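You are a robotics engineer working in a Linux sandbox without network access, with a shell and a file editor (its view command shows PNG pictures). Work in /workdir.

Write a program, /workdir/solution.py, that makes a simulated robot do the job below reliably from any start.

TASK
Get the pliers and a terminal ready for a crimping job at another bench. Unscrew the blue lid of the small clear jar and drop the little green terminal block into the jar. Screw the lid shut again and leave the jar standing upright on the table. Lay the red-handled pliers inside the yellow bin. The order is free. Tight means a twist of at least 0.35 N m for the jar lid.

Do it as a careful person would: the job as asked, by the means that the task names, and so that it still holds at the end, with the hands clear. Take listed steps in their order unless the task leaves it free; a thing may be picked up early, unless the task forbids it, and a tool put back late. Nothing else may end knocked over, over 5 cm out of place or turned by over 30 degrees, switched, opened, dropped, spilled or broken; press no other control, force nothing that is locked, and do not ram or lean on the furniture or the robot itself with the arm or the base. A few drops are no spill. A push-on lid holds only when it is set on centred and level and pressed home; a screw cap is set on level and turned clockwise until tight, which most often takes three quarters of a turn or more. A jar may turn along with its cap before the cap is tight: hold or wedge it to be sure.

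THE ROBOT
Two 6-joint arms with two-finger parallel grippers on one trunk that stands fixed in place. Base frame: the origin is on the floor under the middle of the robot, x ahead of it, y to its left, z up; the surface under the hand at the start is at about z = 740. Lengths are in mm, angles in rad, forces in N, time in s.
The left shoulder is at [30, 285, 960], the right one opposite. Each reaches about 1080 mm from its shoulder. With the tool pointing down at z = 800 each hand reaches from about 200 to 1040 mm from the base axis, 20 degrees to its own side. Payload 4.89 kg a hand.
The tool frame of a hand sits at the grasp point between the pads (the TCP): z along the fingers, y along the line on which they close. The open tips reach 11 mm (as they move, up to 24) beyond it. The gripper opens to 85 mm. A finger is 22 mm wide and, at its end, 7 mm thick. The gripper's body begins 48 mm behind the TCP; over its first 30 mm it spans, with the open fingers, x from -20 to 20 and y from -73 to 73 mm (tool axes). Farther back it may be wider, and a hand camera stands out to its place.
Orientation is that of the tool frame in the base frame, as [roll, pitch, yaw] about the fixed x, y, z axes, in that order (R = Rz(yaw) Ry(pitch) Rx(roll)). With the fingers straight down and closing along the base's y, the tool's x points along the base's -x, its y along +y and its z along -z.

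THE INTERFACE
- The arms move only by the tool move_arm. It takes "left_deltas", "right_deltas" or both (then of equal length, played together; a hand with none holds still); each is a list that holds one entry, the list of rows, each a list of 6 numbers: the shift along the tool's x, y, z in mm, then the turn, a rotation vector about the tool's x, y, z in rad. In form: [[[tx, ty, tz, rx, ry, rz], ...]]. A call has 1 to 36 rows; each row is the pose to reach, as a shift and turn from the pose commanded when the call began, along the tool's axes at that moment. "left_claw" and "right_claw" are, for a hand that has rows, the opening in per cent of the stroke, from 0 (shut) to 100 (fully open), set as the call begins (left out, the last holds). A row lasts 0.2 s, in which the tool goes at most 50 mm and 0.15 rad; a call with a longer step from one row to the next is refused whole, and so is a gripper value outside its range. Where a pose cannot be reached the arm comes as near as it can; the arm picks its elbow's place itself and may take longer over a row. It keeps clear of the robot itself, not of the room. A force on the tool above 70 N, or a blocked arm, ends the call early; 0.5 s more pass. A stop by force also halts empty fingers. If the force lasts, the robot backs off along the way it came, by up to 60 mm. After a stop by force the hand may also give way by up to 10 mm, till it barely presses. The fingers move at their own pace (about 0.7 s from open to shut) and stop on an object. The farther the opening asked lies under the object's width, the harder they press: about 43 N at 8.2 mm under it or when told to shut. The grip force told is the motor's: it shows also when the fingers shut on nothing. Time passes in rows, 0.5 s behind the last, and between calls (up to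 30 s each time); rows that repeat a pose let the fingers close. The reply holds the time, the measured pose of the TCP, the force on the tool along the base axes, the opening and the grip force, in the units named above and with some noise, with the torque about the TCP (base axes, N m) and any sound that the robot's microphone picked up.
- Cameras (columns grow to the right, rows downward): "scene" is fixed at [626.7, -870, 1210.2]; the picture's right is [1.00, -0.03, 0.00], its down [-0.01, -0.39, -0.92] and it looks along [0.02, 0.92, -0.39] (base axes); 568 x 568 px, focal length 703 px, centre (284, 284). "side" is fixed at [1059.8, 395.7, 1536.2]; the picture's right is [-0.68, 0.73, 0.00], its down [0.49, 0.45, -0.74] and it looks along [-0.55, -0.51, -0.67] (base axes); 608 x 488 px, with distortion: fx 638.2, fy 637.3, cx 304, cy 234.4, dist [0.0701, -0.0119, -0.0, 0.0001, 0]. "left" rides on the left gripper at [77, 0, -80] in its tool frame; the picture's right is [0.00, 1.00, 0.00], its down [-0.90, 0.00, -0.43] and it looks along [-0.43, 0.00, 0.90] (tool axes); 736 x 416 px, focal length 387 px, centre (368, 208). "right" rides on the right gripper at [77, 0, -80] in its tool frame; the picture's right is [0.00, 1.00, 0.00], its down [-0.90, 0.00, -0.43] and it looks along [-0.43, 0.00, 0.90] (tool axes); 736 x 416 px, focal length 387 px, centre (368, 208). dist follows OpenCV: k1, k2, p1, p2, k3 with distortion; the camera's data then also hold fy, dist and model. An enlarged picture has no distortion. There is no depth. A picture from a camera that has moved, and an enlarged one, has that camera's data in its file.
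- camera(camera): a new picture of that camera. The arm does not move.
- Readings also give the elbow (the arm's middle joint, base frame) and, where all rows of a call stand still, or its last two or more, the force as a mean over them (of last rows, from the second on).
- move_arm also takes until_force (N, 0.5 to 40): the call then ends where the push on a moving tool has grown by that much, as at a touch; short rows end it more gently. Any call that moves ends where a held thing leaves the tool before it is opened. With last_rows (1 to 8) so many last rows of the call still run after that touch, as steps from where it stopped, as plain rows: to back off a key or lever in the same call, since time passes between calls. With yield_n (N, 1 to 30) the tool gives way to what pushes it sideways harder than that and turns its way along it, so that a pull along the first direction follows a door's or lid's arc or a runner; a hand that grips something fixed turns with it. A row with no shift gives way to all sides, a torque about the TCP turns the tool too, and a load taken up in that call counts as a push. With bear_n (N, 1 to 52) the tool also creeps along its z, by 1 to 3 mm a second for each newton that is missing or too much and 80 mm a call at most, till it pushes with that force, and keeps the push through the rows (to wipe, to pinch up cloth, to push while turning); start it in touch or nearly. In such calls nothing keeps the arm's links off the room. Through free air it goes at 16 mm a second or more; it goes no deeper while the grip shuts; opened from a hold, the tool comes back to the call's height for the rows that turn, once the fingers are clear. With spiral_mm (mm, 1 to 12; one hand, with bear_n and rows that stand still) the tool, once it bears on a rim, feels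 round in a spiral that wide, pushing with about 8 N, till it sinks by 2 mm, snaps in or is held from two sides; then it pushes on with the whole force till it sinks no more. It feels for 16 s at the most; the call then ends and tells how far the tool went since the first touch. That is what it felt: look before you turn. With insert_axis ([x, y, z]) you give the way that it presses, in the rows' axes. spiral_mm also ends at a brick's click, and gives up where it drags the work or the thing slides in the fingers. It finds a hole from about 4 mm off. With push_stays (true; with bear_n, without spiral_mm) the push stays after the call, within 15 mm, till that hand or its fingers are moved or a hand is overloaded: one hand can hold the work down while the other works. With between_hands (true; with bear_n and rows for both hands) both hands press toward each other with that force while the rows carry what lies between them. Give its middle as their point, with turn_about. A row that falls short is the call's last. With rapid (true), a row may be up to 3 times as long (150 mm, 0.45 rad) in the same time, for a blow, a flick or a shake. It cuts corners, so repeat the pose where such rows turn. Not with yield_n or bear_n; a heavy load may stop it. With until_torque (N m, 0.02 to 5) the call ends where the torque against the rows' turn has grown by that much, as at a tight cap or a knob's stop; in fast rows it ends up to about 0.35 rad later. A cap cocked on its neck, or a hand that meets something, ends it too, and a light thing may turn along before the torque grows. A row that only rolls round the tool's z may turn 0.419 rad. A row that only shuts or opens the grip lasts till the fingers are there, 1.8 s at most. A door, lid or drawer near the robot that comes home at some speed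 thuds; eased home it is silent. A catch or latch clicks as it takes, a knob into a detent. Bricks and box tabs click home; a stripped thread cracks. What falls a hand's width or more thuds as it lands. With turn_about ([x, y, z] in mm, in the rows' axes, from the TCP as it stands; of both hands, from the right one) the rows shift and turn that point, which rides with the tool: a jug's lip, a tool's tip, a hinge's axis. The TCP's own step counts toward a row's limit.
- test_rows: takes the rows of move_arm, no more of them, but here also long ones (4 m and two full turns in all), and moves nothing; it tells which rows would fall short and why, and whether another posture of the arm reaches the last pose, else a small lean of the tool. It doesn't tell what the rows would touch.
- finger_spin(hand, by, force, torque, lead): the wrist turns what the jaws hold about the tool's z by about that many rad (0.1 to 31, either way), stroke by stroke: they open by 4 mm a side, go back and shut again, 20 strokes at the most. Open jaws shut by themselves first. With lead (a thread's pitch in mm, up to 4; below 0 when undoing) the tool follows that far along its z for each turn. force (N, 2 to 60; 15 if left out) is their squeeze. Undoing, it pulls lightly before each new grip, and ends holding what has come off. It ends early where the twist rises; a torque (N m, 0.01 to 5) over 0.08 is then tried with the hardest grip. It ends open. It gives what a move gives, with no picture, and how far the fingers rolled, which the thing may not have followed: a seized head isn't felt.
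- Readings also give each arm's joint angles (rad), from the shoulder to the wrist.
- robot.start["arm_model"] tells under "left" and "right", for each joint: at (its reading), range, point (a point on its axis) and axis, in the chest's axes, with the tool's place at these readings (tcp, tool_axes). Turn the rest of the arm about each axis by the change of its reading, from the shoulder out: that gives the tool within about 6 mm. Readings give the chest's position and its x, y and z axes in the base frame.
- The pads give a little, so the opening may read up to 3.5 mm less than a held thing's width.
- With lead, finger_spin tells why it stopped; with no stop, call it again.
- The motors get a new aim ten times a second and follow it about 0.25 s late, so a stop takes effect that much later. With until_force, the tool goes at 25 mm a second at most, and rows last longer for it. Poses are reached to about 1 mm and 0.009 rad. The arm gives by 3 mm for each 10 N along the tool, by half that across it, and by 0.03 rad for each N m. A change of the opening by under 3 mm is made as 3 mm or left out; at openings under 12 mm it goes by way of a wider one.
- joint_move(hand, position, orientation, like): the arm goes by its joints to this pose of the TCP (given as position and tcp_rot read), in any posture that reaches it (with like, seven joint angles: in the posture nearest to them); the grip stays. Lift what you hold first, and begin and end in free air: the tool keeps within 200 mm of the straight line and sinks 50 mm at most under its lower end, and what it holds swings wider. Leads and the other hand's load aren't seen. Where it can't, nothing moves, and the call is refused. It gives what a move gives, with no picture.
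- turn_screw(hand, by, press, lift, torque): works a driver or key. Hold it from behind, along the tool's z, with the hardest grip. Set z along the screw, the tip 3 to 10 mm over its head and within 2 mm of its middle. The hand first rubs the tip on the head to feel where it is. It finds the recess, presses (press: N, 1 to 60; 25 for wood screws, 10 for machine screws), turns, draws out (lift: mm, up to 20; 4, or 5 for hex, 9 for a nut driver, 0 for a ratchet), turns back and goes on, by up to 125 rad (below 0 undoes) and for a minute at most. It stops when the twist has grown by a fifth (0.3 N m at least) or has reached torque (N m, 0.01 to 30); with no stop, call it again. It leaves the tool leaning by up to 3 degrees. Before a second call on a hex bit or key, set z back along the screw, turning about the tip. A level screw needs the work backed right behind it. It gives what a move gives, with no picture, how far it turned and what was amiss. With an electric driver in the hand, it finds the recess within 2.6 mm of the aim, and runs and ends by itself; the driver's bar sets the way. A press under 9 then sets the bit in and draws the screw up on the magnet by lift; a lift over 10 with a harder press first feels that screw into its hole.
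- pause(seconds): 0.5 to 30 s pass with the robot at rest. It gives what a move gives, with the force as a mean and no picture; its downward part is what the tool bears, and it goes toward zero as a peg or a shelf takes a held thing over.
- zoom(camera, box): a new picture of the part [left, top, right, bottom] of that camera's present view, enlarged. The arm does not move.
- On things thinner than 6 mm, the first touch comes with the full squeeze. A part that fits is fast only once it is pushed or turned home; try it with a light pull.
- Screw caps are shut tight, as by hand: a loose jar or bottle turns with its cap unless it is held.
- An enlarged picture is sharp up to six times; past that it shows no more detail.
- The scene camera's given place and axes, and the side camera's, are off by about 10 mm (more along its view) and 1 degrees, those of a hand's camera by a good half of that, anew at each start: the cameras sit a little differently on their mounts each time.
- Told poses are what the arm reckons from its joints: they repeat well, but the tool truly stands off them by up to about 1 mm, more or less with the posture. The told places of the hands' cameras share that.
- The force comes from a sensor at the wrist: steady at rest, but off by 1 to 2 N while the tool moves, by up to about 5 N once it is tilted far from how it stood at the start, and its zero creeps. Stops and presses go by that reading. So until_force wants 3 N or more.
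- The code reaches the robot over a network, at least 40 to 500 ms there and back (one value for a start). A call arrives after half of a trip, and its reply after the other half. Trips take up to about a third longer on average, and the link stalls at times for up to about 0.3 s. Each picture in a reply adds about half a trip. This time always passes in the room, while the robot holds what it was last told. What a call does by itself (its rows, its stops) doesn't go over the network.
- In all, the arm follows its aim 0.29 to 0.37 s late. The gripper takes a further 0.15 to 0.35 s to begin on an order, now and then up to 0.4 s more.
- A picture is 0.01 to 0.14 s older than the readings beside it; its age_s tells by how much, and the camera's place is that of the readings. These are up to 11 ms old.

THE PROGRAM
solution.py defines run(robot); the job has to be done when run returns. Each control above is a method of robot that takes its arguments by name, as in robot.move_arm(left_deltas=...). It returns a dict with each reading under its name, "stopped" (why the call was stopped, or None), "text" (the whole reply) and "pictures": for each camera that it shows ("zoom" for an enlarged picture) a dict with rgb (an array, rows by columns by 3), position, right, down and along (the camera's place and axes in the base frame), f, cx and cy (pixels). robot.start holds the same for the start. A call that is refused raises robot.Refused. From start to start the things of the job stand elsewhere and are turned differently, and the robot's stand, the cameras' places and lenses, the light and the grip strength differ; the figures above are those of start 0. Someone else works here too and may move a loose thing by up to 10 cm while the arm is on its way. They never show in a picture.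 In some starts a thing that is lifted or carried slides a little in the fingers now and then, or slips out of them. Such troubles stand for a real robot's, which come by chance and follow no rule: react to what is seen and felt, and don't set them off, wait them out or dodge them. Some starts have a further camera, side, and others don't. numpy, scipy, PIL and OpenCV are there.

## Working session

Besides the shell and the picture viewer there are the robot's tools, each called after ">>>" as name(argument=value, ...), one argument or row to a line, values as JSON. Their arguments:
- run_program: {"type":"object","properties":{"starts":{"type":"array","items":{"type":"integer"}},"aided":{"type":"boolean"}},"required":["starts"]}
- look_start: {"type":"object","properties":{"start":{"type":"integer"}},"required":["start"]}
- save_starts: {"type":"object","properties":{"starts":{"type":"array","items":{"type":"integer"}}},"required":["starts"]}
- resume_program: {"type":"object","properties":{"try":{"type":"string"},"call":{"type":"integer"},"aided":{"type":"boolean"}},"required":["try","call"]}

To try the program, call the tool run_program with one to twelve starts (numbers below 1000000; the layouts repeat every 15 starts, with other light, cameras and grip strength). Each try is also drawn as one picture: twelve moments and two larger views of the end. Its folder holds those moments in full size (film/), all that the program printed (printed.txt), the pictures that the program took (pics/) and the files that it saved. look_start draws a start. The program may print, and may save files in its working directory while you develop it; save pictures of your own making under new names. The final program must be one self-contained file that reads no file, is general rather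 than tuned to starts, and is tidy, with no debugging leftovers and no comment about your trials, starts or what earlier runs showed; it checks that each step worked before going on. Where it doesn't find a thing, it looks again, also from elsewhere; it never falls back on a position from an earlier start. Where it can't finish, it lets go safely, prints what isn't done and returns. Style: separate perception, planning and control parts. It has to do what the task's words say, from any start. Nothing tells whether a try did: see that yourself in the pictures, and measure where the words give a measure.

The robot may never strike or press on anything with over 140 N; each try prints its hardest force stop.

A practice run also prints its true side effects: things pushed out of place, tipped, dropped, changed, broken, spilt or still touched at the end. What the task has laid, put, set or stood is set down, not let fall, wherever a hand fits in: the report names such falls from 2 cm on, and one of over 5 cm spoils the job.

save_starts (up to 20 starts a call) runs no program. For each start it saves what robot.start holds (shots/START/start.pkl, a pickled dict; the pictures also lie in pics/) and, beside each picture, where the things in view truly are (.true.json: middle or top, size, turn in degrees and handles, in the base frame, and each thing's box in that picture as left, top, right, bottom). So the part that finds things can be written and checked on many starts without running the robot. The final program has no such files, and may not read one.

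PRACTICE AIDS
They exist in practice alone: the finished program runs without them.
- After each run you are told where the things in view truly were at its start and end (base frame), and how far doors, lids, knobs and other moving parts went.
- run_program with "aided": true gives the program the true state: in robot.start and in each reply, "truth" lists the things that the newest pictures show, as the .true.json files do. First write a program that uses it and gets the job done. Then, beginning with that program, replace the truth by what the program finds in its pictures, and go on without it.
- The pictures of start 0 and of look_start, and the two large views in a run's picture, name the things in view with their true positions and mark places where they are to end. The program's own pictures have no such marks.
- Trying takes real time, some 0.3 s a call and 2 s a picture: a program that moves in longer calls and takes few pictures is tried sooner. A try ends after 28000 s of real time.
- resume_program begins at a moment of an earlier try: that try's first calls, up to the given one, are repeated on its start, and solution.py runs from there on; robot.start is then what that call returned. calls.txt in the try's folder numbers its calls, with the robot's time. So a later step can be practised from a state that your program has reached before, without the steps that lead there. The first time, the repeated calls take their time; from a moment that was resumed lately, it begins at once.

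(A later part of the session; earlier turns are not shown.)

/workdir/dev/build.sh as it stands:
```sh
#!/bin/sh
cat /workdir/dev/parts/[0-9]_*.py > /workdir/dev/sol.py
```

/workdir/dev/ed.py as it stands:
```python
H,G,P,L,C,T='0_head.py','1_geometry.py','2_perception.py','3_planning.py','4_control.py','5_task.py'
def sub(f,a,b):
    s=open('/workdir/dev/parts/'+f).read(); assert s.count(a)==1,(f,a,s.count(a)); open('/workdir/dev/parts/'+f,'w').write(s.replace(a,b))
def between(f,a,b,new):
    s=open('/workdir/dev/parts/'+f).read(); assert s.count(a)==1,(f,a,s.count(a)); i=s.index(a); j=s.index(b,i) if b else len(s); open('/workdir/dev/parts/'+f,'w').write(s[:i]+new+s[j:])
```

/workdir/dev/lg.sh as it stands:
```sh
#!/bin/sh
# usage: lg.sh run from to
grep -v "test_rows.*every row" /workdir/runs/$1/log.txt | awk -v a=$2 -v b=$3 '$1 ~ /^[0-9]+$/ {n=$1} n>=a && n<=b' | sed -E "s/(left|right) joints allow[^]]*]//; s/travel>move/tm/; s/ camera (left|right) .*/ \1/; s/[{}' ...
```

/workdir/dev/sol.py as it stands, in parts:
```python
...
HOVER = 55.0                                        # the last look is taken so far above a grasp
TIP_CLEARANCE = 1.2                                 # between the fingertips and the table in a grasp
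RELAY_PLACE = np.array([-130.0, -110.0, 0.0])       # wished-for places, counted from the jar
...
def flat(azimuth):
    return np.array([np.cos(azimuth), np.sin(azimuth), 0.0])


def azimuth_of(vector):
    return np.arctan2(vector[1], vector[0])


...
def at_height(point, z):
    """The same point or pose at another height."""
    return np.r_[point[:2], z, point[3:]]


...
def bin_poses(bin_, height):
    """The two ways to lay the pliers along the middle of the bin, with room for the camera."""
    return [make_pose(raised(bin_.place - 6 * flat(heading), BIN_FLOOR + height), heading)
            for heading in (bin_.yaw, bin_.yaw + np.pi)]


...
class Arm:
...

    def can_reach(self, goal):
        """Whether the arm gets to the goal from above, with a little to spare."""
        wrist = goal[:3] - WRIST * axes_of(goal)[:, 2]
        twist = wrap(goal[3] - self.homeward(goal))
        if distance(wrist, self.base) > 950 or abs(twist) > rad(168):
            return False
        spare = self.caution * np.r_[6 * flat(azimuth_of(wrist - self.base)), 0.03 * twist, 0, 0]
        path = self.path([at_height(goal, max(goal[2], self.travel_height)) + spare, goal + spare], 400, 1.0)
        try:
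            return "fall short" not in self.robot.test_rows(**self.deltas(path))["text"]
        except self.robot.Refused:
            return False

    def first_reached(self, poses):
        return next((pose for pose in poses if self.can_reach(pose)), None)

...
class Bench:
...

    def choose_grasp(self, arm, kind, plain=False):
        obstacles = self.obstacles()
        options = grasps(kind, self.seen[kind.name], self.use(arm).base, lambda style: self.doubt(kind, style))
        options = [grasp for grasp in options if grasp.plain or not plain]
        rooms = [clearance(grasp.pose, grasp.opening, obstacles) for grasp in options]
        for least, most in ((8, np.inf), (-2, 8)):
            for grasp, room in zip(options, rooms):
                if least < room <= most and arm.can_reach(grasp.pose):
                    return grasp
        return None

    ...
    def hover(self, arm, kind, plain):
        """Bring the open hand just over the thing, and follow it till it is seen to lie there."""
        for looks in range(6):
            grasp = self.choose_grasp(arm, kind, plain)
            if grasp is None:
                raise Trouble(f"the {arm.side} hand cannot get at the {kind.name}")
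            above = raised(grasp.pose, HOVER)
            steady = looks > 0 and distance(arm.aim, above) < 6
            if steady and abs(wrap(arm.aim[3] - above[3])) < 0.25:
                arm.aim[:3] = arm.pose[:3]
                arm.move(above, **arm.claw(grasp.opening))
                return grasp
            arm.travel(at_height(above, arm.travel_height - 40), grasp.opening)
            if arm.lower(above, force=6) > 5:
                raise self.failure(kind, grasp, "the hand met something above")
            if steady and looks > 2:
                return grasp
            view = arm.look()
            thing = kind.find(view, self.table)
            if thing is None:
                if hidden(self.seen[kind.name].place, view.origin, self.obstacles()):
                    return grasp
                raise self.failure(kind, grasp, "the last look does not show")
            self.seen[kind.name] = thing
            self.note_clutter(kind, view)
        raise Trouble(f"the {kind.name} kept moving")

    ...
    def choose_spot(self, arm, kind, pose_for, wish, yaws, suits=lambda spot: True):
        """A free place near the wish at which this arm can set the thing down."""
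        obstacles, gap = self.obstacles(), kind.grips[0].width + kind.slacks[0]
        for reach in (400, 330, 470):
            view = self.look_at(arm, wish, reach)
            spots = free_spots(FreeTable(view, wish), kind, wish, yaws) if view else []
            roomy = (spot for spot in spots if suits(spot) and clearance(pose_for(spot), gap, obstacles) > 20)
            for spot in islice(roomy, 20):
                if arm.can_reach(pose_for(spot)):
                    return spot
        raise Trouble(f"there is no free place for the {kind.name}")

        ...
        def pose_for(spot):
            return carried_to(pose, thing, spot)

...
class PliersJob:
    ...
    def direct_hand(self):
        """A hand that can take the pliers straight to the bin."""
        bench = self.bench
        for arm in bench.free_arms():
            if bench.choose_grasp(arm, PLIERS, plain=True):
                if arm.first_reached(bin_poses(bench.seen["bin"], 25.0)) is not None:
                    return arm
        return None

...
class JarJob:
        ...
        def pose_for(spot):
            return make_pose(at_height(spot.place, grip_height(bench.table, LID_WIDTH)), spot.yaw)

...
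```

```bash
cd /workdir/dev && python3 - <<'EOF'
from ed import *
sub(H,'''TIP_CLEARANCE = 1.2 ''','''SPARE, PLANNED_SPARE = 6.0, 12.0                    # reach left over; a closer look may use some up
TIP_CLEARANCE = 1.2 ''')
sub(C,'''    def can_reach(self, goal):
        """Whether the arm gets to the goal from above, with a little to spare."""''','''    def can_reach(self, goal, spare=SPARE):
        """Whether the arm gets to the goal from above, with that much to spare."""''')
sub(C,'''        spare = self.caution * np.r_[6 * flat(azimuth_of(wrist - self.base)), 0.03 * twist, 0, 0]
        path = self.path([at_height(goal, max(goal[2], self.travel_height)) + spare, goal + spare], 400, 1.0)
''','''        beyond = goal + self.caution * spare * np.r_[flat(azimuth_of(wrist - self.base)), twist / 200, 0, 0]
        path = self.path([at_height(beyond, max(goal[2], self.travel_height)), beyond], 400, 1.0)
''')
sub(C,'''    def first_reached(self, poses):
        return next((pose for pose in poses if self.can_reach(pose)), None)''','''    def first_reached(self, poses, spare=SPARE):
        return next((pose for pose in poses if self.can_reach(pose, spare)), None)''')
sub(T,'def choose_grasp(self, arm, kind, plain=False):','def choose_grasp(self, arm, kind, plain=False, spare=PLANNED_SPARE):')
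sub(T,'arm.can_reach(grasp.pose):','arm.can_reach(grasp.pose, spare):')
sub(T,'grasp = self.choose_grasp(arm, kind, plain)','grasp = self.choose_grasp(arm, kind, plain, SPARE)')
sub(T,'if arm.can_reach(pose_for(spot)):','if arm.can_reach(pose_for(spot), PLANNED_SPARE):')
sub(T,'''bin_poses(bench.seen["bin"], 25.0)) is not None''','''bin_poses(bench.seen["bin"], 25.0), PLANNED_SPARE) is not None''')
EOF
./build.sh; awk 'length>120' sol.py; grep -n "can_reach\|first_reached\|choose_grasp" sol.py | cut -c1-140
```

```text
724:    def can_reach(self, goal, spare=SPARE):
737:    def first_reached(self, poses, spare=SPARE):
738:        return next((pose for pose in poses if self.can_reach(pose, spare)), None)
883:        pose = arm.first_reached(pose for pose in poses if pose[2] > arm.travel_height - 25)
959:            if arm.can_reach(pose):
987:    def choose_grasp(self, arm, kind, plain=False, spare=PLANNED_SPARE):
994:                if least < room <= most and arm.can_reach(grasp.pose, spare):
1006:            grasp = self.choose_grasp(arm, kind, plain, SPARE)
1096:                if arm.can_reach(pose_for(spot), PLANNED_SPARE):
1105:            pose = self.use(arm).first_reached(roomy)
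1126:            grasp = self.choose_grasp(arm, kind)
1138:        pose = arm.first_reached(carried_to(start, thing, Thing(spot.place, spot.yaw + turn)) for turn in (0, np.pi))
1196:            if bench.choose_grasp(arm, PLIERS, plain=True):
1197:                if arm.first_reached(bin_poses(bench.seen["bin"], 25.0), PLANNED_SPARE) is not None:
1205:            pose = arm.first_reached(bin_poses(bench.seen["bin"], height))
1264:        if self.strayed or not (near and bench.choose_grasp(self.arm, BLOCK, plain=True)):
1285:            pose = arm.first_reached(pose for pose in holds(bench.jar, arm.base) if clearance(pose, STROKE, walls) > 5)
1337:        return self.bench.choose_grasp(self.arm, kind, plain=True) is not None
```

>>> run_program(
  starts=[414,418,411,417,429,433],
  aided=true,
)

```text
start 414: the program ran to its end; ended at 768 s after 435 calls; force stops 0; side effects: none; picture: runs/035_start414/film.png
truly, at the start (base frame, mm): parts jar middle [700.0, 50.0, 775.0], turned -90.0 degrees; terminal block middle [896.0, -20.0, 745.0], turned 106.0 degrees; pliers middle [894.0, -113.0, 748.0], turned -3.0 degrees; parts bin middle [650.0, 274.0, 802.0], turned 68.0 degrees; claw boom middle [886.0, 288.0, 826.0], turned to -0.0 degrees (shut -25.0, open 50.0); jar lid middle [700.0, 50.0, 807.0], turned -90.0 degrees; claw turntable middle [891.0, 335.0, 815.0], turned to -0.0 degrees (shut -75.0, open 75.0); claw finger middle [875.0, 196.0, 828.0], turned to 17.5 degrees (shut 0.0, open 35.0); claw wrist middle [889.0, 235.0, 815.0], turned to 0.0 degrees (shut -75.0, open 75.0)
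truly, at the end (base frame, mm): parts jar middle [700.0, 50.0, 775.0], turned -92.0 degrees; terminal block middle [700.0, 50.0, 749.0], turned 142.0 degrees; pliers middle [663.0, 275.0, 752.0], turned 157.0 degrees; parts bin middle [650.0, 274.0, 802.0], turned 68.0 degrees
truly, parts that move: claw boom turns from -25 (shut) to 50 (open) degrees: -0 at the start, -0 to -0 on the way, -0 at the end; claw turntable turns from -75 (shut) to 75 (open) degrees: -0 at the start, -0 to -0 on the way, -0 at the end; claw finger turns from 0 (shut) to 35 (open) degrees: 17.5 at the start, 17.5 to 17.5 on the way, 17.5 at the end; claw wrist turns from -75 (shut) to 75 (open) degrees: 0 at the start, 0 to 0 on the way, 0 at the end; claw thumb turns from 0 (shut) to 35 (open) degrees: 17.5 at the start, 17.5 to 17.5 on the way, 17.5 at the end
Trouble: the pliers slipped out of the fingers.
Trouble: the pliers slipped out of the fingers.
Trouble: the bin is not where it was.
Trouble: the lid slipped out of the fingers.
The lid bears a twist of 0.58 N m.
Done: the pliers lie in the bin.
Done: the terminal block is in the jar.
Done: the lid is screwed tight.
Done: the jar stands upright.

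start 418: the program ran to its end; ended at 505 s after 261 calls; force stops 0; side effects: none; picture: runs/035_start418/film.png
truly, at the start (base frame, mm): parts jar middle [700.0, 50.0, 775.0], turned -90.0 degrees; terminal block middle [876.0, -135.0, 745.0], turned -54.0 degrees; pliers middle [674.0, -210.0, 748.0], turned 116.0 degrees; parts bin middle [619.0, 275.0, 802.0], turned -45.0 degrees; jar lid middle [700.0, 50.0, 807.0], turned -90.0 degrees
truly, at the end (base frame, mm): parts jar middle [698.0, 49.0, 775.0], turned -91.0 degrees; terminal block middle [695.0, 50.0, 749.0], turned 147.0 degrees; pliers middle [615.0, 263.0, 752.0], turned 45.0 degrees; parts bin middle [619.0, 275.0, 802.0], turned -45.0 degrees
truly, parts that move: claw finger turns from 0 (shut) to 35 (open) degrees: 17.5 at the start, 17.5 to 17.5 on the way, 17.5 at the end; claw thumb turns from 0 (shut) to 35 (open) degrees: 17.5 at the start, 17.5 to 17.5 on the way, 17.5 at the end; claw wrist turns from -75 (shut) to 75 (open) degrees: 0 at the start, 0 to 0 on the way, 0 at the end; claw boom turns from -25 (shut) to 50 (open) degrees: -0 at the start, -0 to -0 on the way, -0 at the end; claw turntable turns from -75 (shut) to 75 (open) degrees: -0 at the start, -0 to -0 on the way, -0 at the end; tester slider slides from 0 (shut) to 10 (open) mm: -0 at the start, -0 to -0 on the way, -0 at the end
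Trouble: the pliers slipped out of the fingers.
The lid bears a twist of 0.57 N m.
Done: the pliers lie in the bin.
Done: the terminal block is in the jar.
Done: the lid is screwed tight.
Done: the jar stands upright.

start 411: the program ran to its end; ended at 399 s after 235 calls; force stops 0; side effects: none; picture: runs/035_start411/film.png
truly, at the start (base frame, mm): parts jar middle [700.0, 0.0, 775.0], turned -90.0 degrees; terminal block middle [856.0, -88.0, 745.0], turned -62.0 degrees; pliers middle [865.0, -168.0, 748.0], turned -176.0 degrees; parts bin middle [667.0, 190.0, 802.0], turned -74.0 degrees
truly, at the end (base frame, mm): parts jar middle [700.0, -1.0, 775.0], turned -91.0 degrees; terminal block middle [701.0, 0.0, 749.0], turned 144.0 degrees; pliers middle [674.0, 201.0, 752.0], turned -163.0 degrees; parts bin middle [667.0, 190.0, 802.0], turned -74.0 degrees
truly, parts that move: claw finger turns from 0 (shut) to 35 (open) degrees: 17.5 at the start, 17.5 to 17.5 on the way, 17.5 at the end; claw thumb turns from 0 (shut) to 35 (open) degrees: 17.5 at the start, 17.5 to 17.5 on the way, 17.5 at the end; claw wrist turns from -75 (shut) to 75 (open) degrees: 0 at the start, 0 to 0 on the way, 0 at the end; claw boom turns from -25 (shut) to 50 (open) degrees: -0 at the start, -0 to -0 on the way, -0 at the end; claw turntable turns from -75 (shut) to 75 (open) degrees: -0 at the start, -0 to -0 on the way, -0 at the end
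The lid bears a twist of 0.50 N m.
Done: the pliers lie in the bin.
Done: the terminal block is in the jar.
Done: the lid is screwed tight.
Done: the jar stands upright.

start 417: the program ran to its end; ended at 498 s after 258 calls; force stops 0; side effects: none; picture: runs/035_start417/film.png
truly, at the start (base frame, mm): parts jar middle [650.0, -50.0, 775.0], turned -90.0 degrees; terminal block middle [828.0, -172.0, 745.0], turned 123.0 degrees; pliers middle [642.0, -222.0, 748.0], turned 91.0 degrees; parts bin middle [572.0, 322.0, 802.0], turned 55.0 degrees; jar lid middle [650.0, -50.0, 807.0], turned -90.0 degrees; stripboard middle [725.0, -295.0, 748.0], turned -84.0 degrees
truly, at the end (base frame, mm): parts jar middle [651.0, -51.0, 775.0], turned -91.0 degrees; terminal block middle [650.0, -50.0, 749.0], turned 143.0 degrees; pliers middle [561.0, 319.0, 752.0], turned -35.0 degrees; parts bin middle [572.0, 322.0, 802.0], turned 55.0 degrees
truly, parts that move: pan knob turns from -150 (shut) to 150 (open) degrees: 0 at the start, 0 to 0 on the way, 0 at the end; claw finger turns from 0 (shut) to 35 (open) degrees: 17.5 at the start, 17.5 to 17.5 on the way, 17.5 at the end; claw thumb turns from 0 (shut) to 35 (open) degrees: 17.5 at the start, 17.5 to 17.5 on the way, 17.5 at the end; claw wrist turns from -75 (shut) to 75 (open) degrees: 0 at the start, 0 to 0 on the way, 0 at the end; claw boom turns from -25 (shut) to 50 (open) degrees: -0 at the start, -0 to -0 on the way, -0 at the end; claw turntable turns from -75 (shut) to 75 (open) degrees: -0 at the start, -0 to -0 on the way, -0 at the end; tester slider slides from 0 (shut) to 10 (open) mm: -0 at the start, -0 to -0 on the way, -0 at the end; voltage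 dial turns from 0 (shut) to 270 (open) degrees: 112.5 at the start, 112.5 to 112.5 on the way, 112.5 at the end
Trouble: the grip missed the pliers.
The lid bears a twist of 0.52 N m.
Done: the pliers lie in the bin.
Done: the terminal block is in the jar.
Done: the lid is screwed tight.
Done: the jar stands upright.

start 429: the program ran to its end; ended at 596 s after 303 calls; force stops 0; side effects: none; picture: runs/035_start429/film.png
truly, at the start (base frame, mm): parts jar middle [700.0, 50.0, 775.0], turned -90.0 degrees; terminal block middle [896.0, -20.0, 745.0], turned 106.0 degrees; pliers middle [894.0, -113.0, 748.0], turned -3.0 degrees; parts bin middle [650.0, 274.0, 802.0], turned 68.0 degrees; claw boom middle [886.0, 288.0, 826.0], turned to -0.0 degrees (shut -25.0, open 50.0); claw turntable middle [891.0, 335.0, 815.0], turned to -0.0 degrees (shut -75.0, open 75.0); claw finger middle [875.0, 196.0, 828.0], turned to 17.5 degrees (shut 0.0, open 35.0); jar lid middle [700.0, 50.0, 807.0], turned -90.0 degrees; claw wrist middle [889.0, 235.0, 815.0], turned to 0.0 degrees (shut -75.0, open 75.0)
truly, at the end (base frame, mm): parts jar middle [701.0, 49.0, 775.0], turned -93.0 degrees; terminal block middle [699.0, 49.0, 749.0], turned 147.0 degrees; pliers middle [659.0, 276.0, 752.0], turned 161.0 degrees; parts bin middle [650.0, 274.0, 802.0], turned 68.0 degrees
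truly, parts that move: claw boom turns from -25 (shut) to 50 (open) degrees: -0 at the start, -0 to -0 on the way, -0 at the end; claw turntable turns from -75 (shut) to 75 (open) degrees: -0 at the start, -0 to -0 on the way, -0 at the end; claw finger turns from 0 (shut) to 35 (open) degrees: 17.5 at the start, 17.5 to 17.5 on the way, 17.5 at the end; claw wrist turns from -75 (shut) to 75 (open) degrees: 0 at the start, 0 to 0 on the way, 0 at the end; claw thumb turns from 0 (shut) to 35 (open) degrees: 17.5 at the start, 17.5 to 17.5 on the way, 17.5 at the end
The lid bears a twist of 0.61 N m.
Done: the pliers lie in the bin.
Done: the terminal block is in the jar.
Done: the lid is screwed tight.
Done: the jar stands upright.

start 433: the program ran to its end; ended at 426 s after 234 calls; force stops 0; side effects: none; picture: runs/035_start433/film.png
truly, at the start (base frame, mm): parts jar middle [700.0, 50.0, 775.0], turned -90.0 degrees; terminal block middle [876.0, -135.0, 745.0], turned -54.0 degrees; pliers middle [674.0, -210.0, 748.0], turned 116.0 degrees; parts bin middle [619.0, 275.0, 802.0], turned -45.0 degrees; jar lid middle [700.0, 50.0, 807.0], turned -90.0 degrees; stripboard middle [775.0, -195.0, 748.0], turned -84.0 degrees
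truly, at the end (base frame, mm): parts jar middle [700.0, 50.0, 775.0], turned -92.0 degrees; terminal block middle [701.0, 50.0, 749.0], turned -33.0 degrees; pliers middle [617.0, 263.0, 752.0], turned 45.0 degrees; parts bin middle [619.0, 275.0, 802.0], turned -45.0 degrees
truly, parts that move: claw finger turns from 0 (shut) to 35 (open) degrees: 17.5 at the start, 17.5 to 17.5 on the way, 17.5 at the end; claw thumb turns from 0 (shut) to 35 (open) degrees: 17.5 at the start, 17.5 to 17.5 on the way, 17.5 at the end; claw wrist turns from -75 (shut) to 75 (open) degrees: 0 at the start, 0 to 0 on the way, 0 at the end; claw boom turns from -25 (shut) to 50 (open) degrees: -0 at the start, -0 to -0 on the way, -0 at the end; claw turntable turns from -75 (shut) to 75 (open) degrees: -0 at the start, -0 to -0 on the way, -0 at the end; tester slider slides from 0 (shut) to 10 (open) mm: -0 at the start, -0 to -0 on the way, -0 at the end
The lid bears a twist of 0.58 N m.
Done: the pliers lie in the bin.
Done: the terminal block is in the jar.
Done: the lid is screwed tight.
Done: the jar stands upright.
```

```bash
cd /workdir && python3 dev/rep.py 035 | cut -c1-200; grep -c "fall short" runs/035*/log.txt; grep -h "approached as far" runs/03[1-5]*/log.txt | cut -c1-60 | head
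```

```text
035_start411 twist ['0.5'] spirals 0 Fmax 3.9 
035_start414 twist ['0.58'] spirals 0 Fmax 3.6 
   90 bring_near>pick>rise the pliers slipped out of the fingers. 1.9s [899, -104, 763]->[899, -103, 851] pliers [904, -114, 748] -7.0 1
   161 step>pick>rise the pliers slipped out of the fingers. 1.8s [571, -58, 762]->[571, -58, 859] pliers [580, -58, 748] 88.0 1
   207 view_bin>look_at>travel the bin is not where it was.
   357 set_down>carry>travel the lid slipped out of the fingers. 105.0s [894, -19, 767]->[574, 61, 850] jar lid [575, 63, 746] -66.0 1
035_start417 twist ['0.52'] spirals 0 Fmax 4.8 
   79 step>pick>grip the grip missed the pliers.
035_start418 twist ['0.57'] spirals 0 Fmax 5.5 
   77 step>pick>rise the pliers slipped out of the fingers. 1.9s [665, -208, 762]->[664, -208, 871] pliers [677, -213, 748] 119.0 1
035_start429 twist ['0.61'] spirals 0 Fmax 5.4 
035_start433 twist ['0.58'] spirals 0 Fmax 3.7 
runs/035_start411/log.txt:17
runs/035_start414/log.txt:78
runs/035_start417/log.txt:10
runs/035_start418/log.txt:17
runs/035_start429/log.txt:56
runs/035_start433/log.txt:16
```

```bash
cd /workdir; dev/lg.sh 035_start414 188 212 220; grep -n "bin_is_at" -n dev/sol.py
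```

```text
188 step>pick left t=313.1 [574.2,-54.9,763.0] h=88.2 l=0.3 F=[0.4,-0.2,0.3] T=[0.03,0.05,0.01] gap=63.2 
189 step>pick>grip left left_claw: 0.0 t=315.5 [574.1,-55.0,763.2] h=88.2 l=0.3 F=[0.6,-0.4,0.5] T=[0.06,0.07,0.01] gap=49.1 
 * pliers [582.0,-59.0,748.0] 88.0 1
190 step>pick>rise left t=318.2 [573.1,-53.9,929.1] h=88.2 l=0.3 F=[0.2,-0.3,-2.3] T=[0.08,0.03,0.0] gap=49.1 
 * pliers [581.0,-58.0,914.0] 88.0 1
192 line_up>carry>travel left t=322.1 [655.6,271.5,927.5] h=157.5 l=0.2 F=[-0.1,-0.1,-2.1] T=[0.03,0.01,0.0] gap=49.1 
 * pliers [662.0,277.0,912.0] 157.0 1
193 step>line_up>look left
195 view_bin>look_at>travel left t=326.9 [669.6,320.9,999.6] h=-112.5 l=22.3 F=[-1.3,-1.0,-2.8] T=[0.11,-0.16,0.05] gap=49.1 
 * pliers [662.0,322.0,984.0] -113.0 24
196 view_bin>look_at>look left
 = find_bin ([650.1 ,272.97,738.89]),yaw=(2.74),spread=0.0)
198 line_up>carry>travel left t=331.9 [656.3,270.2,929.2] h=157.6 l=0.2 F=[0.1,0.2,-1.6] T=[-0.01,0.04,0.02] gap=49.1 
 * pliers [663.0,276.0,914.0] 157.0 1
199 step>line_up>look left
201 view_bin>look_at>travel left t=336.8 [669.3,320.3,999.6] h=-112.7 l=22.3 F=[-1.4,-0.4,-2.8] T=[0.05,-0.18,0.06] gap=49.1 
 * pliers [661.0,321.0,984.0] -113.0 24
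202 view_bin>look_at>look left
 = find_bin ([650.39,273.17,738.89]),yaw=(2.74),spread=0.0)
204 line_up>carry>travel left t=341.8 [655.9,270.3,928.9] h=157.7 l=0.4 F=[-0.2,-0.1,-1.2] T=[0.01,0.02,0.01] gap=49.1 
 * pliers [664.0,275.0,913.0] 158.0 2
205 step>line_up>look left
207 view_bin>look_at>travel left t=346.6 [669.7,321.6,999.6] h=-112.6 l=22.2 F=[-1.6,-0.5,-3.2] T=[0.03,-0.19,0.08] gap=49.1 
 * pliers [662.0,324.0,982.0] -112.0 24
208 view_bin>look_at>look left
 = find_bin ([650.2 ,272.95,738.89]),yaw=(2.74),spread=0.0)
 >>> Trouble: the bin is not where it was.
209 set_down>carry>travel left t=353.2 [573.9,-55.4,930.4] h=88.0 l=0.5 F=[0.2,-0.1,-1.7] T=[0.05,0.04,0.01] gap=49.1 
 * pliers [582.0,-61.0,915.0] 88.0 2
210 clear_hands>set_down>lower left force: 4.0 t=362.2 [574.1,-55.2,764.7] h=88.0 l=0.6 F=[0.0,-0.2,-1.2] T=[0.01,0.02,0.01] gap=49.1 stopped in row 25 (left hand): the force on the tool changed by as much as was asked; 
 * pliers [582.0,-61.0,749.0] 88.0 2
211 clear_hands>set_down>grip left left_claw: 70.70 t=363.9 [574.1,-55.2,764.8] h=88.0 l=0.5 F=[0.0,-0.1,0.6] T=[0.02,-0.01,0.02] gap=60.1 
 * pliers [582.0,-61.0,748.0] 88.0 1
212 clear_hands>set_down>rise left t=366.6 [573.6,-54.8,928.8] h=88.0 l=0.5 F=[0.0,-0.2,-0.1] T=[0.03,0.0,0.0] gap=60.1 
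361:def bin_is_at(view, bin_):
1209:            if bin_is_at(arm.look(), bench.seen["bin"]):
```

```bash
cd /workdir; cat dev/parts/0_head.py dev/parts/1_geometry.py dev/parts/2_perception.py
```

```text
"""Lay the pliers in the bin, drop the terminal block into the jar and screw the jar shut.

The right hand holds the jar from the side for as long as it is open, while the left hand
works the lid and fills it.  Whatever only the right hand can reach is passed to the left
by way of a free patch of table.  Lengths are in mm, angles in rad, forces in N.
"""
from collections import namedtuple
from itertools import islice, product

import cv2
import numpy as np
from scipy.ndimage import map_coordinates
from scipy.optimize import least_squares, minimize
from scipy.spatial.transform import Rotation

rad = np.radians
UP = np.array([0.0, 0.0, 1.0])

# spread: how much wider than usual the thing is at its grip, as pliers are that stand open.
Thing = namedtuple("Thing", "place yaw spread", defaults=[0.0])
Box = namedtuple("Box", "length width height taper")
# A way to take a thing: the hand's turn from the thing's yaw, and its place along and across it.
Grip = namedtuple("Grip", "turn width offset cost")
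# style: tells where the fingers come down; plain: upright and at the thing's usual place.
Grasp = namedtuple("Grasp", "pose width opening style plain")
# slacks: how much wider than the thing the fingers open, with room and without;
# half_length and room: the line round which it needs so much bare table to be set down.
Kind = namedtuple("Kind", "name find grips slacks half_length room")
# origin: a pose that sets the thing down again; height: how high it is carried.
Load = namedtuple("Load", "arm kind origin height")

# The things of the job.
NOMINAL_TABLE = 740.0
JAR_RADIUS, JAR_RIM, JAR_TOP = 30.5, 70.0, 73.0     # heights of the open and the shut jar
LID_RADIUS, LID_HEIGHT = 29.9, 12.0                 # the radius as the cameras see it
JAR_WIDTH, LID_WIDTH = 59.0, 61.0                   # as the fingers read them
THREAD_PITCH = 4.0
TERMINAL = Box(15.0, 8.0, 10.0, 0.0)
TERMINAL_ON_SIDE, TERMINAL_ON_END = Box(15.0, 10.0, 8.0, 0.0), Box(10.0, 8.0, 15.0, 0.0)
BIN = Box(233.5, 149.5, 124.0, 4.4)
BIN_FLOOR = 3.0
HANDLE_HEIGHT = 8.0                                 # of the handles' axes above the table
PIVOT = 46.0                                        # of the pliers, ahead of their middle
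# Stations along the pliers (towards the head), and a handle's inner and outer edge there.
HANDLE_SHAPE = np.array([[-87.0, -80.0, -50.0, -20.0, 0.0, 8.0, 14.0],
                         [16.0, 14.5, 14.5, 12.5, 8.5, 6.5, 6.5],
                         [25.0, 26.5, 27.2, 25.8, 23.7, 23.5, 20.5]])

# The hands, in the tool frame.
STROKE, FINGER_WIDTH = 85.0, 22.0
WRIST = 242.0                                       # how far behind the TCP the wrist's middle lies
CAMERA_PLACE = np.array([77.0, 0.0, -80.0])
CAMERA_AXES = np.array([[0.0, 1.0, 0.0], [-0.9021, 0.0, -0.4315], [-0.4315, 0.0, 0.9021]]).T
CAMERA_FOCAL = 387.0

# How the job is done.
TRAVEL_HEIGHT = 190.0                               # of the TCP above the table
LOW_CARRY = 112.0                                   # enough to pass over the jar, but not the bin
HOVER = 55.0                                        # the last look is taken so far above a grasp
SPARE, PLANNED_SPARE = 6.0, 12.0                    # reach left over; a closer look may use some up
TIP_CLEARANCE = 1.2                                 # between the fingertips and the table in a grasp
RELAY_PLACE = np.array([-130.0, -110.0, 0.0])       # wished-for places, counted from the jar
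LID_PLACE = np.array([-125.0, 10.0, 0.0])
HOLD_HEIGHT, HOLD_LEAN = 39.0, rad(72)              # the side hold of the jar
LID_GRIP = 9.0                                      # the TCP above the lid's top
SWING = rad(37)                                     # half a stroke of the wrist on the lid
STROKE_RISE = THREAD_PITCH * SWING / np.pi
SEATED = 6.0                                        # a seated lid is less far above a shut one
TIGHTENING, PROOF = 0.55, 0.45                      # N m: turned with, and then read at rest
DROP_DEPTH = 28.0                                   # the fingers reach so far into the jar


class Trouble(Exception):
    """A step did not work out."""


class Lost(Trouble):
    """A search of the whole bench found nothing."""


# ------------------------------------------------------------------------------ geometry
# A pose is [x, y, z, heading, lean x, lean y]: the heading is the azimuth of the tool's
# camera side, the lean swings the fingers from straight down towards that level direction.

def flat(azimuth):
    return np.array([np.cos(azimuth), np.sin(azimuth), 0.0])


def azimuth_of(vector):
    return np.arctan2(vector[1], vector[0])


def wrap(angle, near=0.0, period=2 * np.pi):
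    return near + (angle - near + period / 2) % period - period / 2


def distance(a, b):
    """Distance in the table's plane."""
    return np.hypot(a[0] - b[0], a[1] - b[1])


def at_height(point, z):
    """The same point or pose at another height."""
    return np.r_[point[:2], z, point[3:]]


def raised(point, by):
    return at_height(point, point[2] + by)


def shifted(pose, by):
    return np.r_[pose[:3] + by, pose[3:]]


def make_pose(point, heading, lean=0.0, toward=None):
    return np.r_[point[:3], heading, lean * flat(heading if toward is None else toward)[:2]]


def axes_of(pose):
    lean = Rotation.from_rotvec([pose[5], -pose[4], 0.0])
    return (lean * Rotation.from_euler("z", pose[3])).as_matrix() @ np.diag([1.0, -1.0, -1.0])


def pose_of(point, axes):
    pose = make_pose(point, 0.0, np.arccos(np.clip(-axes[2, 2], -1, 1)), azimuth_of(axes[:, 2]))
    pose[3] = -azimuth_of(axes_of(pose).T @ axes[:, 0])
    return pose


def continued(turn, last):
    """The rotation vector, counted on past the half turn where that keeps it near the last one."""
    other_way = turn * (1 - 2 * np.pi / max(np.linalg.norm(turn), 1e-9))
    return min(turn, other_way, key=lambda way: np.linalg.norm(way - last))


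def box_corners(thing, box):
    """Corners of a box that stands on thing.place with its length along thing.yaw."""
    corners = [[x * (box.length / 2 - inset), y * (box.width / 2 - inset), z]
               for x in (-1, 1) for y in (-1, 1) for z, inset in ((0.0, box.taper), (box.height, 0.0))]
    return thing.place + np.array(corners) @ frame(thing.yaw)


def frame(yaw):
    """Rows: the directions along, across and up of a thing that is turned by yaw."""
    return np.array([flat(yaw), flat(yaw + np.pi / 2), UP])


# ---------------------------------------------------------------------------- perception

def tint_of(picture):
    """A camera's colour cast, from a picture that shows mostly table."""
    pixels = np.asarray(picture["rgb"], np.float32).reshape(-1, 3)
    tint = np.median(pixels[pixels.max(1) >= np.percentile(pixels.max(1), 25)], 0)
    return tint / tint.max()


class View:
    """A hand camera's picture, balanced so that the table is white, and its geometry."""

    def __init__(self, picture, tint, mount=np.zeros(6)):
        self.focal = picture["f"]
        self.centre = np.array([picture["cx"], picture["cy"]]) - 0.5
        self.told_origin = np.array(picture["position"], float)
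        self.told_axes = np.c_[picture["right"], picture["down"], picture["along"]]
        rgb = np.asarray(picture["rgb"], np.float32)
        pixels = rgb[::4, ::4].reshape(-1, 3)
        top, untinted = pixels.max(1), pixels / tint
        pale = (untinted.min(1) > 0.78 * untinted.max(1)) & (top >= 70) & (top < 252)
        if pale.sum() > 200:
            pale &= top >= np.median(top[pale])
            rgb /= np.median(pixels[pale], 0)
        else:
            rgb /= 220.0 * tint
        self.rgb = cv2.GaussianBlur(rgb, (0, 0), 0.7)
        self.size = np.array(rgb.shape[1::-1])
        self.remount(mount)

    def remount(self, mount):
        """Correct the told place by a shift (mm) and a turn (mrad) in the camera's axes."""
        self.origin = self.told_origin + self.told_axes @ mount[:3]
        self.axes = self.told_axes @ Rotation.from_rotvec(mount[3:] / 1000).as_matrix()

    def project(self, points):
        local = (points - self.origin) @ self.axes
        return self.centre + self.focal * local[..., :2] / np.maximum(local[..., 2:], 1.0)

    def on_level(self, pixels, z):
        """Where the pixels' rays meet the level z."""
        local = (pixels - self.centre) / self.focal
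        rays = np.concatenate([local, np.ones_like(local[..., :1])], -1) @ self.axes.T
        return self.origin + rays * ((z - self.origin[2]) / np.minimum(rays[..., 2], -1e-3))[..., None]

    def shows(self, pixels, margin=4):
        return ((pixels > margin) & (pixels < self.size - 1 - margin)).all(-1)

    def pixel_size(self, point):
        return (point - self.origin) @ self.axes[:, 2] / self.focal

    def colour(self, name):
        """The pixels of that colour, and an image whose edges outline them."""
        r, g, b = np.moveaxis(self.rgb, 2, 0)
        if name == "blue":
            return (b - r > 0.18 * b + 0.03) & (b > 1.06 * g) & (g > 1.03 * r), b - r
        if name == "green":
            lead = g - np.maximum(r, 0.92 * b)
            return (lead > 0.10 * g + 0.025) & (g > 1.04 * b), g - r
        if name == "red":
            return (r - g > 0.3 * r + 0.03) & (g - b < 0.3 * (r - b)) & (b < 0.8 * r), r - g
        return (g - b > 0.33 * g + 0.02) & (r > 0.92 * g) & (g > 0.62 * r), g - b

    def plan_view(self, image, centre, half, step):
        """The image as seen from above on the centre's level, and the cells' places."""
        ticks = np.arange(-half, half + step / 2, step)
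        cells = centre + np.stack([*np.meshgrid(ticks, ticks), np.zeros((len(ticks),) * 2)], -1)
        pixels = self.project(cells).astype(np.float32)
        return cv2.remap(np.float32(image), pixels, None, cv2.INTER_LINEAR), cells


def sample(image, pixels):
    return map_coordinates(image, [pixels[..., 1], pixels[..., 0]], order=1, mode="nearest")


def blobs(mask, least, join=3):
    """The mask's connected parts of at least that many pixels, the largest first."""
    mask = cv2.morphologyEx(np.uint8(mask), cv2.MORPH_CLOSE, np.ones((join, join), np.uint8))
    _, labels, stats, _ = cv2.connectedComponentsWithStats(mask)
    areas = stats[:, cv2.CC_STAT_AREA]
    return [labels == i for i in np.argsort(-areas) if i and areas[i] >= least][:8]


def contour(mask):
    found = cv2.findContours(np.uint8(mask), cv2.RETR_EXTERNAL, cv2.CHAIN_APPROX_NONE)[0]
    return max(found, key=len)[:, 0].astype(float)


def sharpen(points, signal, reach=4.0):
    """Move the points of a closed outline across it onto the signal's steepest fall."""
    tangent = np.roll(points, -2, 0) - np.roll(points, 2, 0)
    normal = tangent[:, ::-1] * [-1, 1] / (np.linalg.norm(tangent, axis=1)[:, None] + 1e-9)
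    normal *= np.sign(((points - points.mean(0)) * normal).sum())
    offsets = np.linspace(-reach, reach, 17)
    profile = sample(signal, points[:, None] + offsets[:, None] * normal[:, None])
    fall = np.maximum(-np.diff(profile), 0) ** 2
    return points + normal * (fall @ (offsets[1:] + offsets[:-1]) / 2 / (fall.sum(1) + 1e-6))[:, None]


def hull_points(mask, count):
    """Points evenly spaced round the mask's convex hull."""
    hull = cv2.convexHull(cv2.findNonZero(np.uint8(mask)))[:, 0].astype(float)
    hull = np.r_[hull, hull[:1]]
    run = np.r_[0, np.cumsum(np.linalg.norm(np.diff(hull, axis=0), axis=1))]
    stops = np.linspace(0, run[-1], count, endpoint=False)
    return np.c_[np.interp(stops, run, hull[:, 0]), np.interp(stops, run, hull[:, 1])]


def lid_misses(view, edge, top):
    """By how much the edge's rays pass outside a level lid whose top's middle is given."""
    depths = np.array([0.0, 0.5, 1.5, 4.0, 7.0, 10.0, LID_HEIGHT])
    radii = LID_RADIUS - np.array([1.0, 0.4, 0, 0, 0, 0, 0])
    points = view.on_level(edge[:, None], top[2] - depths)
    return (np.linalg.norm(points[..., :2] - top[:2], axis=-1) - radii).min(1)


def lid_outline(view, height, slack):
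    """The middle of the lid's top, about at that height, and its outline in the picture."""
    mask, signal = view.colour("blue")
    best, best_share = None, 0.4
    for blob in blobs(mask, 300, join=5):
        if blob.sum() < 0.6 * cv2.contourArea(np.float32(hull_points(blob, 40))):
            continue
        edge = contour(blob)
        edge = sharpen(edge[::max(2, len(edge) // 120)], signal)
        edge = edge[view.shows(edge, 5)]
        if len(edge) < 25:
            continue
        guess = at_height(view.on_level(edge, height - 3).mean(0), height)
        fit = least_squares(lambda top: lid_misses(view, edge, top), guess, loss="cauchy", f_scale=0.5)
        good = abs(fit.fun) < max(0.7, 1.3 * view.pixel_size(fit.x))
        bearings = azimuth_of((view.on_level(edge[good], fit.x[2] - 3) - fit.x).T)
        round_enough = len(set(np.floor(bearings / rad(30)))) >= 8
        if round_enough and good.mean() > best_share and abs(fit.x[2] - height) < slack:
            best, best_share = (fit.x, edge), good.mean()
    return best


def find_lid(view, height, slack=25.0):
    found = lid_outline(view, height, slack)
    return found and Thing(found[0], 0.0)


def find_loose_lid(view, table):
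    lid = find_lid(view, table + LID_HEIGHT)
    return lid and Thing(at_height(lid.place, table), 0.0)


def calibrate(sightings):
    """A camera's mount and the lid's top from (view, top, edge) sightings of a lid at rest.

    Also returns the worst view's typical miss, which tells whether they all agree.
    """
    def misses(x):
        for view, _, _ in sightings:
            view.remount(x[:6])
        return [lid_misses(view, edge, x[6:]) for view, _, edge in sightings]

    def residuals(x):
        prior = x[:6] / [12, 12, 12, 20, 20, 20]
        return np.concatenate([m * np.sqrt(30 / len(m)) for m in misses(x)] + [prior])

    guess = np.r_[np.zeros(6), np.median([top for _, top, _ in sightings], 0)]
    x = least_squares(residuals, guess, loss="soft_l1", f_scale=0.3).x
    return x[:6], x[6:], max(np.median(abs(m)) for m in misses(x))


def box_misses(view, edge, thing, box):
    """By how many pixels the edge's points lie outside the box's silhouette."""
    corners = view.project(box_corners(thing, box))
    polygon = corners[cv2.convexHull(np.float32(corners), returnPoints=False)[:, 0]]
    sides = np.roll(polygon, -1, 0) - polygon
    normals = sides[:, ::-1] * [1, -1] / (np.linalg.norm(sides, axis=1)[:, None] + 1e-9)
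    return (edge @ normals.T - (polygon * normals).sum(1)).max(1)


def fit_box(view, edge, box, level):
    """The box on that level whose silhouette fits the edge best; parts of it may be hidden."""
    seen = edge[view.shows(edge, 5)]

    def thing_at(x):
        return Thing(at_height(x[:2], level), x[2] / 100)

    def residuals(x):
        miss = box_misses(view, seen, thing_at(x), box)
        return np.where(miss > 0, miss, -np.sqrt(np.log1p(miss ** 2)))

    middle = view.on_level(edge, level + 0.7 * box.height).mean(0)
    fits = [least_squares(residuals, np.r_[middle[:2], 100 * yaw], loss="soft_l1", max_nfev=60)
            for yaw in rad([0, 30, 60, 90, 120, 150])]
    thing = thing_at(min(fits, key=lambda fit: fit.cost).x)
    return thing, box_misses(view, seen, thing, box)


def yellow_outline(view):
    mask, signal = view.colour("yellow")
    parts = blobs(cv2.morphologyEx(np.uint8(mask), cv2.MORPH_OPEN, np.ones((3, 3), np.uint8)), 1000)
    if not parts or parts[0].sum() < 5000:
        return None
    parts = [part for part in parts if part.sum() > 0.1 * parts[0].sum()]
    edge = sharpen(hull_points(np.any(parts, 0), 160), signal, 3.0)
    return edge if view.shows(edge, 5).sum() >= 20 else None


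def find_bin(view, table, least_share=0.2):
    """The bin, if at least that share of the yellow outline agrees with it."""
    edge = yellow_outline(view)
    if edge is None:
        return None
    thing, miss = fit_box(view, edge, BIN, table)
    return thing if (abs(miss) < 4).sum() > least_share * len(edge) else None


def bin_is_at(view, bin_):
    """Whether a close view, which shows only part of the bin, agrees with that place."""
    edge = yellow_outline(view)
    if edge is None:
        return False
    miss = box_misses(view, edge, bin_, BIN)
    return (miss > 10).mean() < 0.04 and (abs(miss) < 10).mean() > 0.15


def share_of_disc(view, colour, middle, radius):
    """How much of a level disc the picture shows in that colour."""
    coloured, cells = view.plan_view(view.colour(colour)[0], middle, radius, 1.0)
    return coloured[np.linalg.norm(cells - middle, axis=-1) < radius].mean()


def find_terminal(view, table):
    """The small green block, however it has come to lie, on the table or on the loose lid."""
    mask, signal = view.colour("green")
    best, best_doubt = None, 1.0
    for blob in blobs(mask, 20, join=7):
        edge = hull_points(blob, 32)
        spread = view.on_level(edge, table + TERMINAL.height / 2)
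        span = 2 * np.linalg.norm(spread - spread.mean(0), axis=1).max()
        if not (11 < span < 32 and view.shows(edge, 9).all()):
            continue
        around = view.plan_view(mask, spread.mean(0), 40, 1.0)[0]
        stray = around.sum() - around[22:-22, 22:-22].sum()
        level = table + LID_HEIGHT * (share_of_disc(view, "blue", spread.mean(0), 18) > 0.45)
        for box, rarity in ((TERMINAL, 1.0), (TERMINAL_ON_SIDE, 1.2), (TERMINAL_ON_END, 1.4)):
            thing, miss = fit_box(view, sharpen(edge, signal, 2.5), box, level)
            doubt = rarity * abs(miss).mean() / (1 + 0.7 / view.pixel_size(thing.place)) + stray / 100
            if doubt < best_doubt:
                best, best_doubt = thing, doubt
    return best


def handle_weights(along, across, splay):
    """1 on the pliers' handles, negative round them, 0 farther off (in the pliers' axes)."""
    stations, inner, outer = HANDLE_SHAPE
    shut = (along - PIVOT + 1j * abs(across)) * np.exp(1j * splay)
    along, across = shut.real + PIVOT, shut.imag
    depth = np.min([across - np.interp(along, stations, inner), np.interp(along, stations, outer) - across,
                    along - stations[0], stations[-1] - along], axis=0)
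    near = (across < 40) & (along > -100) & (along < 40)
    return np.clip(depth / 1.5, -1, 1) * near


def match_handles(view, red, height):
    """Roughly the place, yaw and splay at which two handles cover the most red."""
    plan, cells = view.plan_view(red, view.on_level(view.centre, height), 460, 3.5)
    x, y = np.meshgrid(*[np.arange(-105, 106, 3.5)] * 2)
    matches = []
    for yaw, splay in product(np.arange(0, 2 * np.pi, rad(7.5)), rad([0, 6, 12])):
        weights = handle_weights(x * np.cos(yaw) + y * np.sin(yaw), y * np.cos(yaw) - x * np.sin(yaw), splay)
        _, score, _, (col, row) = cv2.minMaxLoc(cv2.filter2D(plan, -1, np.float32(weights)))
        matches.append((score, cells[row, col], yaw, splay))
    return max(matches, key=lambda match: match[0])[1:]


def find_pliers(view, level):
    """The pliers by their two red handles; the yaw points towards the head."""
    red = np.float32(view.colour("red")[0])
    if red.sum() < 150:
        return None
    place, yaw, splay = match_handles(view, red, level + HANDLE_HEIGHT)
    along, across = [grid.ravel() for grid in np.meshgrid(np.arange(-99, 40, 2.0), np.arange(-70, 71, 1.0))]
    local = np.c_[along, across, np.zeros_like(along)]

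    def mismatch(p):
        weights = handle_weights(along, across, np.clip(p[3] / 100, -0.02, 0.4))
        pixels = view.project(at_height(p[:2], place[2]) + local @ frame(p[2] / 50))
        return -weights @ (sample(red, pixels) * view.shows(pixels, 0)) / weights[weights > 0].sum()

    starts = [np.r_[place[:2], 50 * yaw, 100 * splay], np.r_[(place - 73 * flat(yaw))[:2], 50 * (yaw + np.pi), 0]]
    fits = [minimize(mismatch, p, method="Nelder-Mead",
                     options=dict(initial_simplex=p + np.r_[np.zeros((1, 4)), 3 * np.eye(4)], xatol=0.1, fatol=1e-3))
            for p in starts]
    fit = min(fits, key=lambda f: f.fun)
    if fit.fun > -0.55:
        return None
    return Thing(at_height(fit.x[:2], level), wrap(fit.x[2] / 50), 2 * (PIVOT + 7) * max(fit.x[3] / 100, 0))


def block_in_jar(view, foot):
    return share_of_disc(view, "green", raised(foot, 7), JAR_RADIUS - 2) > 0.014


def lid_on_jar(view, foot):
    return share_of_disc(view, "blue", raised(foot, JAR_TOP + 5), JAR_RADIUS - 2) > 0.3


def clutter(view, points):
    """The share of the points that show something coloured or dark instead of table."""
    pixels = view.project(points)
    colours = np.array([sample(view.rgb[..., i], pixels) for i in range(3)])
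    top = colours.max(0)
    return (((colours.min(0) < 0.68 * top) | (top < 0.2)) & view.shows(pixels)).mean()


class FreeTable:
    """How much bare table a picture shows round any point."""

    STEP, HALF = 2.0, 400.0

    def __init__(self, view, centre):
        plan, cells = view.plan_view(cv2.medianBlur(view.rgb, 5), centre, self.HALF, self.STEP)
        top = plan.max(-1) + 1e-3
        shade = cv2.GaussianBlur(np.log(top + 0.2), (0, 0), 1.0)
        smooth = np.hypot(*np.gradient(shade)) < 0.035
        bare = smooth & (top > 0.3) & (top - plan.min(-1) < 0.21 * top)
        bare[[0, -1]] = bare[:, [0, -1]] = False
        largest = blobs(bare, 1, join=1)
        self.room_map = self.STEP * cv2.distanceTransform(np.uint8(largest[0] if largest else bare), cv2.DIST_L2, 5)
        self.corner = cells[0, 0]

    def room(self, points):
        return sample(self.room_map, (points - self.corner) / self.STEP)
```

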